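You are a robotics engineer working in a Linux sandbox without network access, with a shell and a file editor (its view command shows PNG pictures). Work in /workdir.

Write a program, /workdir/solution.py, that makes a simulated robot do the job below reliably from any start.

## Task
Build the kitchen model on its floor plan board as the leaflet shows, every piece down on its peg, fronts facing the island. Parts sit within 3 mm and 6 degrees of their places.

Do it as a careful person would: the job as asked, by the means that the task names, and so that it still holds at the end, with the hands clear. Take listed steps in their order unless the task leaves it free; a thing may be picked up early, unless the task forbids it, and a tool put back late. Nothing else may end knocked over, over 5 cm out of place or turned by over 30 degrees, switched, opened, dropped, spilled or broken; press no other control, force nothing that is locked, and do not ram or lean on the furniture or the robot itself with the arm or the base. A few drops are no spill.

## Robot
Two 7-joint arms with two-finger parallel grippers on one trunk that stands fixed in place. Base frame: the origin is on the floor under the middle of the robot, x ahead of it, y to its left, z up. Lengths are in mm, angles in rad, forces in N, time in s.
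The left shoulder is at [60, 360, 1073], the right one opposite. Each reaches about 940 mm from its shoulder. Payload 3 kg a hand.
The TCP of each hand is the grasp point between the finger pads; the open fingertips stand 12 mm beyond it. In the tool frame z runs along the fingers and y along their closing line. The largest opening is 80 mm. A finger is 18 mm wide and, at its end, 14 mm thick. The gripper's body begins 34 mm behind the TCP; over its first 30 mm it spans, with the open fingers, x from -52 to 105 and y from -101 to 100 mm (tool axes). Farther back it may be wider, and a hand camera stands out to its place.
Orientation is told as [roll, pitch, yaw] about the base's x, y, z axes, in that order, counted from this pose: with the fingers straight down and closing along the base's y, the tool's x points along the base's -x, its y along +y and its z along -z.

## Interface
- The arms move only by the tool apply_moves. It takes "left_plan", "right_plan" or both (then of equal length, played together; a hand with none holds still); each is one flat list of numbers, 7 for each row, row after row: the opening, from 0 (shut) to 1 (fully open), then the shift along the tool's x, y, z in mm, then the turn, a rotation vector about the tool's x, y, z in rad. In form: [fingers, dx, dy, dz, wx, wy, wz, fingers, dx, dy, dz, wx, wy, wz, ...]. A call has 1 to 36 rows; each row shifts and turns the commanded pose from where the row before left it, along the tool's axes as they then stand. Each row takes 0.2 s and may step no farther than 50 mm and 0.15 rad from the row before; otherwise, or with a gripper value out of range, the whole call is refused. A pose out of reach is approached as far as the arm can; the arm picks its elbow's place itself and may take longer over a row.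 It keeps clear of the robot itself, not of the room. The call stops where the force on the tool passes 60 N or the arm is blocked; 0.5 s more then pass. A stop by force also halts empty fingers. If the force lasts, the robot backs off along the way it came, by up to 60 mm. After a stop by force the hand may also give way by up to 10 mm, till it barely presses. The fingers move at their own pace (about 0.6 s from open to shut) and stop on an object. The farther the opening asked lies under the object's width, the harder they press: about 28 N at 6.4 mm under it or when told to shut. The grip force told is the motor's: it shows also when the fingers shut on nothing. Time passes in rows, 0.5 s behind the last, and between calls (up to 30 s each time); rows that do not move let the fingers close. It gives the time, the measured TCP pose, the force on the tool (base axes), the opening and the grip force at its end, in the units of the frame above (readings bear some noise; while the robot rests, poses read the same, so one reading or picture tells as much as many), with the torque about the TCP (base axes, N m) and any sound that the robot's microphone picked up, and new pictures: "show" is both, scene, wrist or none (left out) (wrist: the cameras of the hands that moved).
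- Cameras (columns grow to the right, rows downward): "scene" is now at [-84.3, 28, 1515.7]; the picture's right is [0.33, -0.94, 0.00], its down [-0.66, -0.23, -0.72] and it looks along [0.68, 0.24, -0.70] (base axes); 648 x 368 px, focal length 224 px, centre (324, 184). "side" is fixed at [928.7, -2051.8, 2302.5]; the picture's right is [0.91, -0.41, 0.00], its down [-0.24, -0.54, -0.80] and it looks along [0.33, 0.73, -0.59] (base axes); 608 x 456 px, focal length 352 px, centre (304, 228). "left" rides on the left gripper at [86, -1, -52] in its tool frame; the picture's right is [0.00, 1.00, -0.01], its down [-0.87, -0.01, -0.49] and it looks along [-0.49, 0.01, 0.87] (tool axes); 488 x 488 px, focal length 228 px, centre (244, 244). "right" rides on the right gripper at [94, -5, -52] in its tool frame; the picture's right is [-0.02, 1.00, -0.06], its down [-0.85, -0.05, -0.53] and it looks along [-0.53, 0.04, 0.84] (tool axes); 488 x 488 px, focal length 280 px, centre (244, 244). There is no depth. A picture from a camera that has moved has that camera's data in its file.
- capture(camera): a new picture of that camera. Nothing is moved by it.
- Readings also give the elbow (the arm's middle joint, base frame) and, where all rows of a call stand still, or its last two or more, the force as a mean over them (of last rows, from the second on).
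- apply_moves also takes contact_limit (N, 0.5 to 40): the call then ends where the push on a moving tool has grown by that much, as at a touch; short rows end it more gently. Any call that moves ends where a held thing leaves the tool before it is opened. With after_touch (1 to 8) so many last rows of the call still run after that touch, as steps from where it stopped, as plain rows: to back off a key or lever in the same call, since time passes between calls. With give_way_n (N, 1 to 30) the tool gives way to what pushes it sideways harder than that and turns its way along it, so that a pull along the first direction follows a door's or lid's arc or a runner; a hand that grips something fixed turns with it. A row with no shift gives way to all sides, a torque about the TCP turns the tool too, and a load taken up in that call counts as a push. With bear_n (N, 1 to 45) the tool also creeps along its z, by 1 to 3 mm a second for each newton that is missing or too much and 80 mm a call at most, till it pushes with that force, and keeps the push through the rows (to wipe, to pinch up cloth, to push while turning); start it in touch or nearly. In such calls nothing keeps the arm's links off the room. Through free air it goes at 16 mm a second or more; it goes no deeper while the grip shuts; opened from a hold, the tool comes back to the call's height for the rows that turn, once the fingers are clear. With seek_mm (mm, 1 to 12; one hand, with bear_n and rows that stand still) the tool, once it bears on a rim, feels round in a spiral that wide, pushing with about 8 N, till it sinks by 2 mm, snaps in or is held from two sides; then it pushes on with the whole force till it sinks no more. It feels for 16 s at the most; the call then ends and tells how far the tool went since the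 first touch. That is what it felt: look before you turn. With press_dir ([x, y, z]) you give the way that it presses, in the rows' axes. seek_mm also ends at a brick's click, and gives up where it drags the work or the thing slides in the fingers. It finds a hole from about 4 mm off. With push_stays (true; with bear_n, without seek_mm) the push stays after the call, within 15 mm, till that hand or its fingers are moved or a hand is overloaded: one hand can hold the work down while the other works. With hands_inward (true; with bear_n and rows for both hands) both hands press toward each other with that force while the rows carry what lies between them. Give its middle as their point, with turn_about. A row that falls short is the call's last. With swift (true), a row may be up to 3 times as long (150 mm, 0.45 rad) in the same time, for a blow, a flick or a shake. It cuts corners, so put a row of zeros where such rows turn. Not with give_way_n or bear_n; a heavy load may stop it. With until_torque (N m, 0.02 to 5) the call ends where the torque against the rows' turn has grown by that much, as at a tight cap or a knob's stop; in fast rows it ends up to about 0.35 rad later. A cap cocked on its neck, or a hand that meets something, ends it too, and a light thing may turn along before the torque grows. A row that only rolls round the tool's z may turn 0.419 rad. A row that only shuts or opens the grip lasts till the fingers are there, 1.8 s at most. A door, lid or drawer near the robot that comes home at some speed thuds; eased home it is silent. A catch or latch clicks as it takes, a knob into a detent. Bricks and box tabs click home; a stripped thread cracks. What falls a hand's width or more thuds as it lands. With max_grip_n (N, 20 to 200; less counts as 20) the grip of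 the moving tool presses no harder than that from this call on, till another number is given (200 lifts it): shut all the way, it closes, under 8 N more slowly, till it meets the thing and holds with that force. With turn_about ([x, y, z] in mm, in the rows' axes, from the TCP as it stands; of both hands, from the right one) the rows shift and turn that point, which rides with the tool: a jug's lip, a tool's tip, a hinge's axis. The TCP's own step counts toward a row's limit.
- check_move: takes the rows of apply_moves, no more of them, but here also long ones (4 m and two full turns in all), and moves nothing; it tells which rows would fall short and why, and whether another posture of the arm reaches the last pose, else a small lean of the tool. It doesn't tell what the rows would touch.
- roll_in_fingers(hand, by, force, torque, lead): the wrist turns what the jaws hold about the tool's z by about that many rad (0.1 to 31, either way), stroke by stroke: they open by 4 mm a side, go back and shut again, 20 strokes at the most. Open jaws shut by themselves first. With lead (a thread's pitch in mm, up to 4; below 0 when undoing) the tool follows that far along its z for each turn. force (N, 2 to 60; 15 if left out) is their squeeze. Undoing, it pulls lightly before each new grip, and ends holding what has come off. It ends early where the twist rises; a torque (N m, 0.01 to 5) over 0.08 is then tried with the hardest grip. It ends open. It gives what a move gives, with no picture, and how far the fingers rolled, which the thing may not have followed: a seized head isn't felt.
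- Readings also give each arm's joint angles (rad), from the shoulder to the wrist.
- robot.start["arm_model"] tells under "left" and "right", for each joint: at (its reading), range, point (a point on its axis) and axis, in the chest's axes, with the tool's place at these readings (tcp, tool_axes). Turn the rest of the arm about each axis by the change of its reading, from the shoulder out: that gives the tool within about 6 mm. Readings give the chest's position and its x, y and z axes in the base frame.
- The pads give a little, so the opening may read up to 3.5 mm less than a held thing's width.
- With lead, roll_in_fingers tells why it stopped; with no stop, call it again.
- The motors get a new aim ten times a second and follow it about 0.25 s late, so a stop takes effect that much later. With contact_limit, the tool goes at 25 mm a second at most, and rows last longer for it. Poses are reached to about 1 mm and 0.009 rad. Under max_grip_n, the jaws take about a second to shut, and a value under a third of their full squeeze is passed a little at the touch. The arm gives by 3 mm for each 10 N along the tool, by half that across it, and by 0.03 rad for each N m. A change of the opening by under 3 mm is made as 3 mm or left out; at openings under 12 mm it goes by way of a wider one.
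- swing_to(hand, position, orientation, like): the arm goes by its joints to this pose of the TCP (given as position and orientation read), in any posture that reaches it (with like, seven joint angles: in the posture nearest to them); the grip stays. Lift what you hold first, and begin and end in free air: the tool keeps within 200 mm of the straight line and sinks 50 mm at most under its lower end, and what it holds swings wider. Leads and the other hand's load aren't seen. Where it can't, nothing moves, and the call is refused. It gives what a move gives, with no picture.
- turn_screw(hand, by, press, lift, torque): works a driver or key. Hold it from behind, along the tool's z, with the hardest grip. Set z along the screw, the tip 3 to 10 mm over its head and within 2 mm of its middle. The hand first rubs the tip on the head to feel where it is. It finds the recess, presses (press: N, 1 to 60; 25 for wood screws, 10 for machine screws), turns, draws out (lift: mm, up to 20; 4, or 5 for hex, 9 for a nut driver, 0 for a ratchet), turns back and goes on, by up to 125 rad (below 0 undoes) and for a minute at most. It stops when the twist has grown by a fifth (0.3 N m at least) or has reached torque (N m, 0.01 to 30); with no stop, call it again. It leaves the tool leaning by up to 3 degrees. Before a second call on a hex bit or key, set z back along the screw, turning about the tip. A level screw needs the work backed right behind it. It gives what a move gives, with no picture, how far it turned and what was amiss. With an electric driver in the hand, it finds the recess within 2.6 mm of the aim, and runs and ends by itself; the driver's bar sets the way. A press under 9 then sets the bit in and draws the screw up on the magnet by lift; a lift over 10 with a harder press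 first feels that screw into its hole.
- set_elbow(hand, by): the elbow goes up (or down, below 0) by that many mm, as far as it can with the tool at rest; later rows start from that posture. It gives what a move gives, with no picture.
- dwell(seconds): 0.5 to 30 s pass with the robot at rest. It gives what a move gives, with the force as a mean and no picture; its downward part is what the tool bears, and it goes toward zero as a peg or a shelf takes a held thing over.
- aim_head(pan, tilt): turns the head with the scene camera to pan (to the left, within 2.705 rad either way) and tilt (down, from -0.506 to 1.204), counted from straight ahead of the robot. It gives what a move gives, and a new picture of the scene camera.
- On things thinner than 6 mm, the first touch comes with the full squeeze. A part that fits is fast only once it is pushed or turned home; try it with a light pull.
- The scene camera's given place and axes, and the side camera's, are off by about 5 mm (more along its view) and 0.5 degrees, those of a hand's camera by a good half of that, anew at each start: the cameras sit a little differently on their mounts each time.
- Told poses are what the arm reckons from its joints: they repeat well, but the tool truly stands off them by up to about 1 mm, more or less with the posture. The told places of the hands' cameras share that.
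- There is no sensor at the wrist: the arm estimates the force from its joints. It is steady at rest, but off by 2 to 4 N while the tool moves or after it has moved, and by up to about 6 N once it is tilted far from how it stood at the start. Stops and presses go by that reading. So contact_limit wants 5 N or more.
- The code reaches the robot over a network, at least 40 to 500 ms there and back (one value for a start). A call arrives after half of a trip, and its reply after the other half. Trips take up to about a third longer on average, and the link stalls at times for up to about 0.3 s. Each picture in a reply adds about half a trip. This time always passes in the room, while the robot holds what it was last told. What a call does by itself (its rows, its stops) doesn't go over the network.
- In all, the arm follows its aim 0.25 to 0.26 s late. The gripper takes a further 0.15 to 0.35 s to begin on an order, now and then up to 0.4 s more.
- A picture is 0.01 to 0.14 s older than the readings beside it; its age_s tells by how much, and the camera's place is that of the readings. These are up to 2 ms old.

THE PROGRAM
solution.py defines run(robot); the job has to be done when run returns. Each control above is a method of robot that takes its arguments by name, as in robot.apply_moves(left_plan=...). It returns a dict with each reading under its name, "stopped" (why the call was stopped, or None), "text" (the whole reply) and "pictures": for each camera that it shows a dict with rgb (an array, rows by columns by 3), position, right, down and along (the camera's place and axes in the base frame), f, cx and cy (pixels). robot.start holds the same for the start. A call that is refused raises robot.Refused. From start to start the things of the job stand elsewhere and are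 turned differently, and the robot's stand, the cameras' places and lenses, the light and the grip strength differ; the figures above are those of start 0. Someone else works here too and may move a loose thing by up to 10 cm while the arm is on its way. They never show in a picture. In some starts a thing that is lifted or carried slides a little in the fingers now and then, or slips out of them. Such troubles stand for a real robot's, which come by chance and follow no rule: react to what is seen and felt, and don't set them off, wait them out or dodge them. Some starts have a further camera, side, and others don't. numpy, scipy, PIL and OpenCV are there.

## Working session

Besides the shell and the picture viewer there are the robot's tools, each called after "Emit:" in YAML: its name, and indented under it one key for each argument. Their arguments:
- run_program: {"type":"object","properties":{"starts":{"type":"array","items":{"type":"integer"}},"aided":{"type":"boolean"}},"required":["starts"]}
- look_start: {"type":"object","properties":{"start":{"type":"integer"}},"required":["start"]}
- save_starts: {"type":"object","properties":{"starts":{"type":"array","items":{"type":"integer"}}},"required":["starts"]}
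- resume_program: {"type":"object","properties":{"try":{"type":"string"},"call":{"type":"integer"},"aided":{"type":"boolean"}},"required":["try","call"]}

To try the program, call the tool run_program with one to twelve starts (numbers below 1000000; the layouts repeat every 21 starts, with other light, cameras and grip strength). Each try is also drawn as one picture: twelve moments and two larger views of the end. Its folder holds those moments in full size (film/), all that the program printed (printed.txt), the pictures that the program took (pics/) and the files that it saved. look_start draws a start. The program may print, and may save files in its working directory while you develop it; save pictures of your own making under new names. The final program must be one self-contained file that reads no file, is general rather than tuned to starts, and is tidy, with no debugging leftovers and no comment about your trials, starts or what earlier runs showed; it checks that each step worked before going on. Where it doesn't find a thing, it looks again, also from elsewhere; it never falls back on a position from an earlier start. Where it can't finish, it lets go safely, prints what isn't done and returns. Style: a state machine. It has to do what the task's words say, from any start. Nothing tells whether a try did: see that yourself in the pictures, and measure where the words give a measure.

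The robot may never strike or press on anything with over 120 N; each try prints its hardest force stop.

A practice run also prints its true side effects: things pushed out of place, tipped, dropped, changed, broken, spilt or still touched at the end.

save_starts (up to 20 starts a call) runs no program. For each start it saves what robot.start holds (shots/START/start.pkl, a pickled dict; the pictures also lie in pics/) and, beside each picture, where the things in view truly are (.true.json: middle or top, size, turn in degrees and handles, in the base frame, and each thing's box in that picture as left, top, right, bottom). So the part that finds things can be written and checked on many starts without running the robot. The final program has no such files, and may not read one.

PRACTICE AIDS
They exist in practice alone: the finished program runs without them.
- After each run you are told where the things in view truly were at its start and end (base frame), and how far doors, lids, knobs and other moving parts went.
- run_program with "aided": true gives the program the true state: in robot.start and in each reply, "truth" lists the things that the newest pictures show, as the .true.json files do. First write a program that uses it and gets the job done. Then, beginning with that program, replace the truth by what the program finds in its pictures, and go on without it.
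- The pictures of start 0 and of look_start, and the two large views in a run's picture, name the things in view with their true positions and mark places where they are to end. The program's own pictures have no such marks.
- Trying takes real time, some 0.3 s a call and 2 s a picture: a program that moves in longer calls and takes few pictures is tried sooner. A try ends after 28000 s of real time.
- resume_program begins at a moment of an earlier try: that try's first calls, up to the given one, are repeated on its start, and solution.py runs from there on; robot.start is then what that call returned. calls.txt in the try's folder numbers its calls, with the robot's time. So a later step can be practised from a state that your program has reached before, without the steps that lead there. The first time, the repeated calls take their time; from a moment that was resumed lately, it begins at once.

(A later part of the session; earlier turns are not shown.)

Emit:
run_program:
  starts: [1,5,8,13,14,20,21,18]
  aided: true

```text
start 1: the program ran to its end; ended at 2765 s after 1557 calls; force stops 0; side effects: none; picture: runs/014_start1/film.png
truly, at the start (base frame, mm): floor plan board middle [625.0, 108.0, 764.0], turned -81.0 degrees; corner block middle [476.0, 472.0, 773.0], turned 29.0 degrees; narrow cabinet block middle [569.0, -150.0, 773.0], turned 25.0 degrees; drawer block middle [560.0, -295.0, 773.0], turned 10.0 degrees; dishwasher block middle [720.0, -136.0, 773.0], turned -104.0 degrees; sink block middle [418.0, 266.0, 773.0], turned 149.0 degrees; wide cabinet block middle [501.0, 382.0, 773.0], turned 11.0 degrees; microwave block middle [599.0, 363.0, 806.0], turned -59.0 degrees; fridge block middle [681.0, 326.0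, 806.0], turned 130.0 degrees; oven block middle [561.0, 300.0, 806.0], turned 126.0 degrees; pantry block middle [502.0, 273.0, 806.0], turned 102.0 degrees; cupboard wall block middle [856.0, 388.0, 773.0], turned -168.0 degrees; island block middle [479.0, -223.0, 772.0], turned -89.0 degrees; model island slab middle [634.0, -274.0, 757.0], turned -178.0 degrees; hob block middle [653.0, -199.0, 754.0], turned 0.0 degrees; model bowl piece middle [750.0, -228.0, 757.0], turned -68.0 degrees
truly, at the end (base frame, mm): floor plan board middle [625.0, 108.0, 764.0], turned -81.0 degrees; corner block middle [678.0, 231.0, 786.0], turned 99.0 degrees; narrow cabinet block middle [665.0, -208.0, 778.0], turned 110.0 degrees; drawer block middle [560.0, -295.0, 773.0], turned 10.0 degrees; dishwasher block middle [720.0, -136.0, 773.0], turned -104.0 degrees; sink block middle [418.0, 266.0, 773.0], turned 149.0 degrees; wide cabinet block middle [501.0, 382.0, 773.0], turned 11.0 degrees; microwave block middle [599.0, 363.0, 806.0], turned -59.0 degrees; fridge block middle [681.0, 326.0, 806.0], turned 130.0 degrees; oven block middle [561.0, 300.0, 806.0], turned 126.0 degrees; pantry block middle [502.0, 273.0, 806.0], turned 102.0 degrees; cupboard wall block middle [856.0, 388.0, 773.0], turned -168.0 degrees; island block middle [479.0, -223.0, 772.0], turned -89.0 degrees; model island slab middle [634.0, -274.0, 757.0], turned -178.0 degrees; hob block middle [653.0, -199.0, 754.0], turned 0.0 degrees; model stool piece middle [459.0, -88.0, 769.0], turned -86.0 degrees
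carry: the left arm was stopped (stopped in row 5 (left hand): the held thing left the tool; the commanded pose is now the measured one)
choose: the narrow cabinet isn't to be seen
choose: the narrow cabinet isn't to be seen
search: the left arm was stopped (stopped in row 11 (left hand): the arm was blocked (upper arm on something outside); the commanded pose is now the measured one)
choose: the narrow cabinet isn't to be seen
Not on their pegs: narrow cabinet, drawers, dishwasher, sink, wide cabinet, wall, microwave, fridge, oven, pantry, island, slab, bowl, hob, left stool, right stool

start 5: the program ran to its end; ended at 1089 s after 683 calls; force stops 0; side effects: none; picture: runs/014_start5/film.png
truly, at the start (base frame, mm): floor plan board middle [770.0, 227.0, 747.0], turned -89.0 degrees; corner block middle [553.0, 522.0, 756.0], turned 133.0 degrees; narrow cabinet block middle [569.0, -35.0, 756.0], turned 151.0 degrees; drawer block middle [615.0, 145.0, 756.0], turned -85.0 degrees; dishwasher block middle [702.0, 482.0, 756.0], turned -157.0 degrees; sink block middle [559.0, 59.0, 756.0], turned -111.0 degrees; wide cabinet block middle [736.0, -41.0, 756.0], turned -173.0 degrees; microwave block middle [947.0, 397.0, 788.0], turned -175.0 degrees; fridge block middle [566.0, 300.0, 788.0], turned -46.0 degrees; oven block middle [693.0, 589.0, 788.0], turned 168.0 degrees; pantry block middle [621.0, 490.0, 788.0], turned 44.0 degrees; cupboard wall block middle [846.0, 544.0, 747.0], turned -111.0 degrees; island block middle [623.0, -242.0, 754.0], turned 137.0 degrees; model island slab middle [830.0, 1.0, 740.0], turned 82.0 degrees; hob block middle [751.0, -104.0, 737.0], turned 143.0 degrees; model bowl piece middle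 [771.0, 10.0, 740.0], turned 100.0 degrees
truly, at the end (base frame, mm): floor plan board middle [771.0, 227.0, 747.0], turned -89.0 degrees; corner block middle [840.0, 339.0, 768.0], turned -89.0 degrees; narrow cabinet block middle [840.0, 301.0, 768.0], turned -89.0 degrees; drawer block middle [841.0, 266.0, 768.0], turned -89.0 degrees; dishwasher block middle [808.0, 338.0, 768.0], turned 1.0 degrees; sink block middle [769.0, 338.0, 768.0], turned 1.0 degrees; wide cabinet block middle [717.0, 337.0, 768.0], turned 1.0 degrees; microwave block middle [947.0, 397.0, 788.0], turned -175.0 degrees; fridge block middle [566.0, 300.0, 788.0], turned -46.0 degrees; oven block middle [691.0, 21.0, 788.0], turned 60.0 degrees; pantry block middle [621.0, 490.0, 788.0], turned 44.0 degrees; cupboard wall block middle [975.0, 550.0, 744.0], turned -86.0 degrees; island block middle [623.0, -242.0, 754.0], turned 137.0 degrees; model island slab middle [830.0, 1.0, 740.0], turned 82.0 degrees; hob block middle [751.0, -104.0, 737.0], turned 143.0 degrees; model stool piece middle [620.0, 424.0, 752.0], turned -24.0 degrees
choose: no hand can get the wall to its peg
choose: no hand can get the wall to its peg
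choose: no hand can get the wall to its peg
choose: no hand can get the wall to its peg
choose: no hand can get the wall to its peg
choose: no hand can get the wall to its peg
choose: no hand can get the wall to its peg
choose: no hand can get the wall to its peg
choose: no hand can get the wall to its peg
choose: no hand can get the wall to its peg
Not on their pegs: wall, microwave, fridge, oven, pantry, island, slab, bowl, hob, left stool, right stool

start 8: the program ran to its end; ended at 1013 s after 692 calls; force stops 0; side effects: none; picture: runs/014_start8/film.png
truly, at the start (base frame, mm): floor plan board middle [687.0, 196.0, 754.0], turned 12.0 degrees; corner block middle [642.0, 569.0, 764.0], turned 110.0 degrees; narrow cabinet block middle [570.0, -218.0, 764.0], turned -162.0 degrees; drawer block middle [853.0, -58.0, 764.0], turned -58.0 degrees; dishwasher block middle [712.0, 428.0, 764.0], turned -64.0 degrees; sink block middle [658.0, 484.0, 764.0], turned -141.0 degrees; wide cabinet block middle [610.0, -141.0, 764.0], turned 55.0 degrees; microwave block middle [614.0, 339.0, 795.0], turned -169.0 degrees; fridge block middle [562.0, 518.0, 795.0], turned 26.0 degrees; oven block middle [571.0, 410.0, 795.0], turned 43.0 degrees; pantry block middle [604.0, 634.0, 795.0], turned -72.0 degrees; cupboard wall block middle [906.0, 468.0, 757.0], turned 0.0 degrees; island block middle [679.0, -170.0, 762.0], turned 55.0 degrees; model island slab middle [756.0, -27.0, 748.0], turned -93.0 degrees; hob block middle [840.0, -134.0, 745.0], turned -15.0 degrees; model bowl piece middle [788.0, -98.0, 748.0], turned 165.0 degrees
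truly, at the end (base frame, mm): floor plan board middle [687.0, 196.0, 754.0], turned 12.0 degrees; corner block middle [567.0, 240.0, 776.0], turned -168.0 degrees; narrow cabinet block middle [603.0, 248.0, 776.0], turned 12.0 degrees; drawer block middle [636.0, 255.0, 776.0], turned 12.0 degrees; dishwasher block middle [573.0, 210.0, 776.0], turned 103.0 degrees; sink block middle [581.0, 172.0, 776.0], turned 103.0 degrees; wide cabinet block middle [592.0, 123.0, 776.0], turned 102.0 degrees; microwave block middle [787.0, 181.0, 807.0], turned 119.0 degrees; fridge block middle [562.0, 518.0, 795.0], turned 26.0 degrees; oven block middle [571.0, 410.0, 795.0], turned 43.0 degrees; pantry block middle [604.0, 634.0, 795.0], turned -72.0 degrees; cupboard wall block middle [947.0, 637.0, 752.0], turned -11.0 degrees; island block middle [679.0, -170.0, 762.0], turned 55.0 degrees; model island slab middle [756.0, -27.0, 748.0], turned -93.0 degrees; hob block middle [840.0, -134.0, 745.0], turned -15.0 degrees; model stool piece middle [635.0, -48.0, 759.0], turned 162.0 degrees
carry: the drawers has slid too far in the fingers
choose: no hand can get the wall to its peg
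choose: no hand can get the wall to its peg
choose: no hand can get the wall to its peg
choose: no hand can get the wall to its peg
choose: no hand can get the wall to its peg
choose: no hand can get the wall to its peg
choose: no hand can get the wall to its peg
choose: no hand can get the wall to its peg
choose: no hand can get the wall to its peg
choose: no hand can get the wall to its peg
Not on their pegs: wall, microwave, fridge, oven, pantry, island, slab, bowl, hob, left stool, right stool

start 13: the program ran to its end; ended at 1846 s after 1291 calls; force stops 0; side effects: none; picture: runs/014_start13/film.png
truly, at the start (base frame, mm): floor plan board middle [549.0, 107.0, 759.0], turned 153.0 degrees; corner block middle [440.0, 517.0, 767.0], turned 112.0 degrees; narrow cabinet block middle [496.0, -252.0, 767.0], turned -16.0 degrees; drawer block middle [384.0, -231.0, 767.0], turned 26.0 degrees; dishwasher block middle [653.0, 430.0, 767.0], turned -126.0 degrees; sink block middle [355.0, 412.0, 767.0], turned -103.0 degrees; wide cabinet block middle [420.0, -164.0, 767.0], turned -127.0 degrees; microwave block middle [350.0, 138.0, 797.0], turned 5.0 degrees; fridge block middle [382.0, 253.0, 797.0], turned -159.0 degrees; oven block middle [370.0, 350.0, 797.0], turned -156.0 degrees; pantry block middle [436.0, 442.0, 797.0], turned -55.0 degrees; cupboard wall block middle [639.0, 338.0, 762.0], turned -169.0 degrees; island block middle [600.0, -268.0, 766.0], turned 108.0 degrees; model island slab middle [559.0, -122.0, 753.0], turned -80.0 degrees; hob block middle [636.0, -126.0, 750.0], turned -82.0 degrees; model stool piece middle [480.0, -315.0, 763.0], turned 25.0 degrees
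truly, at the end (base frame, mm): floor plan board middle [549.0, 108.0, 759.0], turned 153.0 degrees; narrow cabinet block middle [579.0, 20.0, 779.0], turned 154.0 degrees; drawer block middle [551.0, 34.0, 779.0], turned 153.0 degrees; dishwasher block middle [624.0, 30.0, 779.0], turned -116.0 degrees; sink block middle [640.0, 61.0, 779.0], turned -117.0 degrees; wide cabinet block middle [661.0, 104.0, 779.0], turned -117.0 degrees; microwave block middle [526.0, 47.0, 808.0], turned 153.0 degrees; fridge block middle [491.0, 64.0, 808.0], turned 153.0 degrees; oven block middle [453.0, 83.0, 808.0], turned 153.0 degrees; pantry block middle [426.0, 96.0, 808.0], turned 154.0 degrees; cupboard wall block middle [575.0, 4.0, 808.0], turned 154.0 degrees; island block middle [545.0, 127.0, 777.0], turned -27.0 degrees; model island slab middle [548.0, 131.0, 798.0], turned 153.0 degrees; hob block middle [542.0, 118.0, 806.0], turned -27.0 degrees; model bowl piece middle [553.0, 141.0, 809.0], turned -155.0 degrees; model stool piece middle [587.0, 165.0, 775.0], turned -136.0 degrees
The model is built.

start 14: the program ran to its end; ended at 1034 s after 723 calls; force stops 0; side effects: none; picture: runs/014_start14/film.png
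truly, at the start (base frame, mm): floor plan board middle [725.0, 147.0, 745.0], turned -84.0 degrees; corner block middle [706.0, 552.0, 754.0], turned -162.0 degrees; narrow cabinet block middle [794.0, -198.0, 754.0], turned 9.0 degrees; drawer block middle [570.0, 313.0, 754.0], turned -93.0 degrees; dishwasher block middle [732.0, 344.0, 754.0], turned -43.0 degrees; sink block middle [570.0, 146.0, 754.0], turned 81.0 degrees; wide cabinet block middle [669.0, -98.0, 754.0], turned -59.0 degrees; microwave block middle [921.0, 148.0, 786.0], turned -121.0 degrees; fridge block middle [609.0, 391.0, 786.0], turned 64.0 degrees; oven block middle [602.0, 523.0, 786.0], turned -164.0 degrees; pantry block middle [945.0, 249.0, 786.0], turned -2.0 degrees; cupboard wall block middle [814.0, 452.0, 745.0], turned -172.0 degrees; island block middle [583.0, -147.0, 753.0], turned 131.0 degrees; model island slab middle [727.0, -211.0, 738.0], turned 82.0 degrees; hob block middle [606.0, -267.0, 735.0], turned -104.0 degrees; model bowl piece middle [680.0, -155.0, 738.0], turned -139.0 degrees
truly, at the end (base frame, mm): floor plan board middle [725.0, 147.0, 745.0], turned -84.0 degrees; corner block middle [782.0, 265.0, 767.0], turned 96.0 degrees; narrow cabinet block middle [787.0, 227.0, 767.0], turned -83.0 degrees; drawer block middle [791.0, 193.0, 767.0], turned -83.0 degrees; dishwasher block middle [751.0, 262.0, 767.0], turned 7.0 degrees; sink block middle [713.0, 257.0, 767.0], turned 7.0 degrees; wide cabinet block middle [661.0, 252.0, 767.0], turned 6.0 degrees; microwave block middle [921.0, 148.0, 786.0], turned -121.0 degrees; fridge block middle [609.0, 391.0, 786.0], turned 64.0 degrees; oven block middle [706.0, 51.0, 799.0], turned -30.0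 degrees; pantry block middle [945.0, 249.0, 786.0], turned -2.0 degrees; cupboard wall block middle [825.0, 447.0, 751.0], turned 163.0 degrees; island block middle [583.0, -147.0, 753.0], turned 131.0 degrees; model island slab middle [727.0, -211.0, 738.0], turned 82.0 degrees; hob block middle [606.0, -267.0, 735.0], turned -104.0 degrees; model stool piece middle [744.0, -24.0, 750.0], turned 131.0 degrees
tip_up: the left arm was stopped (it fell short)
tip_up: the left arm was stopped (it fell short)
recover: the left arm was stopped (it fell short)
tip_up: the left arm was stopped (it fell short)
search: the left arm was stopped (it fell short)
tip_up: the left arm was stopped (it fell short)
recover: the left arm was stopped (it fell short)
choose: no hand can get the wall to its peg
choose: no hand can get the wall to its peg
choose: no hand can get the wall to its peg
Not on their pegs: wall, microwave, fridge, oven, pantry, island, slab, bowl, hob, left stool, right stool

start 20: the program ran to its end; ended at 2719 s after 1661 calls; force stops 0; side effects: none; picture: runs/014_start20/film.png
truly, at the start (base frame, mm): floor plan board middle [526.0, 126.0, 763.0], turned -109.0 degrees; corner block middle [476.0, 411.0, 772.0], turned 29.0 degrees; narrow cabinet block middle [436.0, -88.0, 772.0], turned -146.0 degrees; drawer block middle [350.0, 72.0, 772.0], turned 55.0 degrees; dishwasher block middle [589.0, 464.0, 772.0], turned -8.0 degrees; sink block middle [445.0, -283.0, 772.0], turned 57.0 degrees; wide cabinet block middle [319.0, -250.0, 772.0], turned 42.0 degrees; microwave block middle [494.0, 358.0, 801.0], turned 166.0 degrees; fridge block middle [510.0, 516.0, 801.0], turned -21.0 degrees; oven block middle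 [782.0, 235.0, 801.0], turned -28.0 degrees; pantry block middle [697.0, 165.0, 801.0], turned 51.0 degrees; cupboard wall block middle [700.0, 353.0, 763.0], turned 170.0 degrees; island block middle [714.0, 449.0, 770.0], turned 163.0 degrees; model island slab middle [558.0, -135.0, 757.0], turned 68.0 degrees; hob block middle [462.0, -174.0, 754.0], turned -109.0 degrees; model bowl piece middle [634.0, -220.0, 757.0], turned -29.0 degrees
truly, at the end (base frame, mm): floor plan board middle [527.0, 127.0, 763.0], turned -109.0 degrees; corner block middle [622.0, 209.0, 786.0], turned 71.0 degrees; narrow cabinet block middle [609.0, 169.0, 783.0], turned -109.0 degrees; drawer block middle [599.0, 139.0, 783.0], turned -109.0 degrees; dishwasher block middle [593.0, 211.0, 783.0], turned -19.0 degrees; sink block middle [559.0, 223.0, 783.0], turned -19.0 degrees; wide cabinet block middle [515.0, 238.0, 783.0], turned -19.0 degrees; microwave block middle [494.0, 358.0, 801.0], turned 166.0 degrees; fridge block middle [510.0, 516.0, 801.0], turned -21.0 degrees; oven block middle [631.0, -23.0, 801.0], turned -120.0 degrees; pantry block middle [692.0, 139.0, 801.0], turned 74.0 degrees; cupboard wall block middle [771.0, 237.0, 761.0], turned -72.0 degrees; island block middle [483.0, -63.0, 770.0], turned 60.0 degrees; model island slab middle [558.0, -135.0, 757.0], turned 68.0 degrees; hob block middle [462.0, -174.0, 754.0], turned -109.0 degrees; model stool piece middle [388.0, -81.0, 768.0], turned 10.0 degrees
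Not on their pegs: wall, microwave, fridge, oven, pantry, island, slab, bowl, hob, left stool, right stool

start 21: the program ran to its end; ended at 1151 s after 821 calls; force stops 0; side effects: none; picture: runs/014_start21/film.png
truly, at the start (base frame, mm): floor plan board middle [744.0, 172.0, 750.0], turned -66.0 degrees; corner block middle [556.0, 383.0, 759.0], turned 31.0 degrees; narrow cabinet block middle [646.0, -46.0, 759.0], turned -64.0 degrees; drawer block middle [557.0, 437.0, 759.0], turned -105.0 degrees; dishwasher block middle [588.0, 181.0, 759.0], turned -94.0 degrees; sink block middle [824.0, -40.0, 759.0], turned -165.0 degrees; wide cabinet block middle [691.0, 417.0, 759.0], turned -169.0 degrees; microwave block middle [691.0, 633.0, 789.0], turned 80.0 degrees; fridge block middle [534.0, 614.0, 789.0], turned -115.0 degrees; oven block middle [704.0, 479.0, 789.0], turned 151.0 degrees; pantry block middle [741.0, 589.0, 789.0], turned 173.0 degrees; cupboard wall block middle [794.0, 398.0, 764.0], turned 55.0 degrees; island block middle [739.0, -83.0, 757.0], turned -102.0 degrees; model island slab middle [695.0, -168.0, 744.0], turned 1.0 degrees; hob block middle [878.0, -54.0, 741.0], turned 94.0 degrees; model bowl piece middle [835.0, -200.0, 744.0], turned 153.0 degrees
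truly, at the end (base frame, mm): floor plan board middle [744.0, 172.0, 750.0], turned -66.0 degrees; corner block middle [764.0, 293.0, 770.0], turned 114.0 degrees; narrow cabinet block middle [778.0, 261.0, 770.0], turned -66.0 degrees; drawer block middle [791.0, 231.0, 770.0], turned -66.0 degrees; dishwasher block middle [736.0, 282.0, 770.0], turned 24.0 degrees; sink block middle [703.0, 268.0, 770.0], turned 24.0 degrees; wide cabinet block middle [658.0, 248.0, 770.0], turned 24.0 degrees; microwave block middle [691.0, 633.0, 789.0], turned 80.0 degrees; fridge block middle [534.0, 614.0, 789.0], turned -115.0 degrees; oven block middle [613.0, 319.0, 789.0], turned -92.0 degrees; pantry block middle [741.0, 589.0, 789.0], turned 173.0 degrees; cupboard wall block middle [813.0, 442.0, 761.0], turned 50.0 degrees; island block middle [739.0, -83.0, 757.0], turned -102.0 degrees; model island slab middle [695.0, -168.0, 744.0], turned 1.0 degrees; hob block middle [878.0, -54.0, 741.0], turned 94.0 degrees; model stool piece middle [590.0, 69.0, 755.0], turned 1.0 degrees
grasp: the sink isn't at the fingers
tip_up: the left arm was stopped (it fell short)
recover: the left arm was stopped (it fell short)
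tip_up: the left arm was stopped (it fell short)
recover: the left arm was stopped (it fell short)
tip_up: the left arm was stopped (it fell short)
recover: the left arm was stopped (it fell short)
tip_up: the left arm was stopped (it fell short)
recover: the left arm was stopped (it fell short)
tip_up: the left arm was stopped (it fell short)
recover: the left arm was stopped (it fell short)
Not on their pegs: wall, microwave, fridge, oven, pantry, island, slab, bowl, hob, left stool, right stool

start 18: the program ran to its end; ended at 1737 s after 903 calls; force stops 0; side effects: none; picture: runs/014_start18/film.png
truly, at the start (base frame, mm): floor plan board middle [614.0, 122.0, 762.0], turned -66.0 degrees; corner block middle [873.0, 353.0, 771.0], turned 22.0 degrees; narrow cabinet block middle [580.0, 346.0, 771.0], turned -84.0 degrees; drawer block middle [449.0, 329.0, 771.0], turned 119.0 degrees; dishwasher block middle [537.0, -160.0, 771.0], turned -171.0 degrees; sink block middle [436.0, 54.0, 771.0], turned 14.0 degrees; wide cabinet block middle [716.0, -107.0, 771.0], turned 54.0 degrees; microwave block middle [788.0, 344.0, 801.0], turned 101.0 degrees; fridge block middle [510.0, 387.0, 801.0], turned -74.0 degrees; oven block middle [619.0, 540.0, 801.0], turned 153.0 degrees; pantry block middle [562.0, 494.0, 801.0], turned -170.0 degrees; cupboard wall block middle [421.0, 519.0, 801.0], turned -6.0 degrees; island block middle [606.0, -89.0, 770.0], turned 58.0 degrees; model island slab middle [525.0, -288.0, 756.0], turned -64.0 degrees; hob block middle [748.0, -245.0, 753.0], turned -158.0 degrees; model bowl piece middle [776.0, -147.0, 756.0], turned 77.0 degrees
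truly, at the end (base frame, mm): floor plan board middle [613.0, 123.0, 762.0], turned -65.0 degrees; corner block middle [630.0, 244.0, 783.0], turned -66.0 degrees; narrow cabinet block middle [645.0, 212.0, 783.0], turned -66.0 degrees; drawer block middle [658.0, 184.0, 783.0], turned -65.0 degrees; dishwasher block middle [603.0, 233.0, 783.0], turned 25.0 degrees; sink block middle [570.0, 218.0, 783.0], turned 25.0 degrees; wide cabinet block middle [525.0, 198.0, 783.0], turned 25.0 degrees; microwave block middle [740.0, 458.0, 801.0], turned 0.0 degrees; fridge block middle [494.0, 302.0, 801.0], turned -60.0 degrees; oven block middle [619.0, 540.0, 801.0], turned 153.0 degrees; pantry block middle [562.0, 494.0, 801.0], turned -170.0 degrees; cupboard wall block middle [460.0, 548.0, 760.0], turned -11.0 degrees; island block middle [606.0, -89.0, 770.0], turned 58.0 degrees; model island slab middle [525.0, -288.0, 756.0], turned -64.0 degrees; hob block middle [748.0, -245.0, 753.0], turned -158.0 degrees; model stool piece middle [636.0, -302.0, 767.0], turned -69.0 degrees
grasp: the fingers haven't got the wall squarely
choose: no hand can get the wall to its peg
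choose: no hand can get the wall to its peg
choose: no hand can get the wall to its peg
choose: no hand can get the wall to its peg
choose: no hand can get the wall to its peg
choose: no hand can get the wall to its peg
choose: no hand can get the wall to its peg
choose: no hand can get the wall to its peg
choose: no hand can get the wall to its peg
Not on their pegs: wall, microwave, fridge, oven, pantry, island, slab, bowl, hob, left stool, right stool
```

```bash
cd /workdir; ls dev dev/src runs | head -150; wc -l dev/src/*.py
```

```text
dev:
a.py
base.py
build.sh
collect.py
crops.py
ds.py
dv.py
ed.py
exp1.py
exp2.py
expbase.py
faces.py
final.py
fitboard.py
hv.py
ik1.py
lay.py
ld.py
leaf.py
lib.py
mos.py
old_hunt.py
ortho0.py
p2.sh
par.sh
pf.py
rf.sh
rl.py
seg.sh
sm.py
src
sv.py
t1.py
t10.py
t10b.py
t11.py
t12.py
t13.py
t14.py
t15.py
t16.py
t17.py
t18.py
t19.py
t2.py
t20.py
t21.py
t22.py
t23.py
t3.py
t4.py
t5.py
t6.py
t7.py
t8.py
t9.py
tr.py
viz.py

dev/src:
00_head.py
01_dev.py
10_shapes.py
15_model.py
20_edges.py
30_find.py
35_hunt.py
40_arm.py
50_grips.py
60_scene.py
62_lookout.py
65_plan.py
70_job.py

runs:
003_start12
004_start12
005_start1
005_start13
005_start14
006_start12
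007_start14
008_start0
008_start1
008_start10
008_start2
008_start3
008_start4
008_start5
008_start6
008_start7
008_start8
008_start9
009_start11
009_start12
009_start13
009_start15
009_start16
009_start17
009_start18
009_start19
009_start20
009_start21
010_start10
010_start17
011_start17
012_start16
012_start17
012_start6
013_start0
013_start10
013_start17
013_start18
013_start19
013_start2
013_start4
013_start6
013_start7
014_start1
014_start13
014_start14
014_start18
014_start20
014_start21
014_start5
014_start8
   195 dev/src/00_head.py
    37 dev/src/01_dev.py
   167 dev/src/10_shapes.py
   129 dev/src/15_model.py
   297 dev/src/20_edges.py
   127 dev/src/30_find.py
   189 dev/src/35_hunt.py
   361 dev/src/40_arm.py
   206 dev/src/50_grips.py
   100 dev/src/60_scene.py
   210 dev/src/62_lookout.py
   360 dev/src/65_plan.py
   400 dev/src/70_job.py
  2778 total
```

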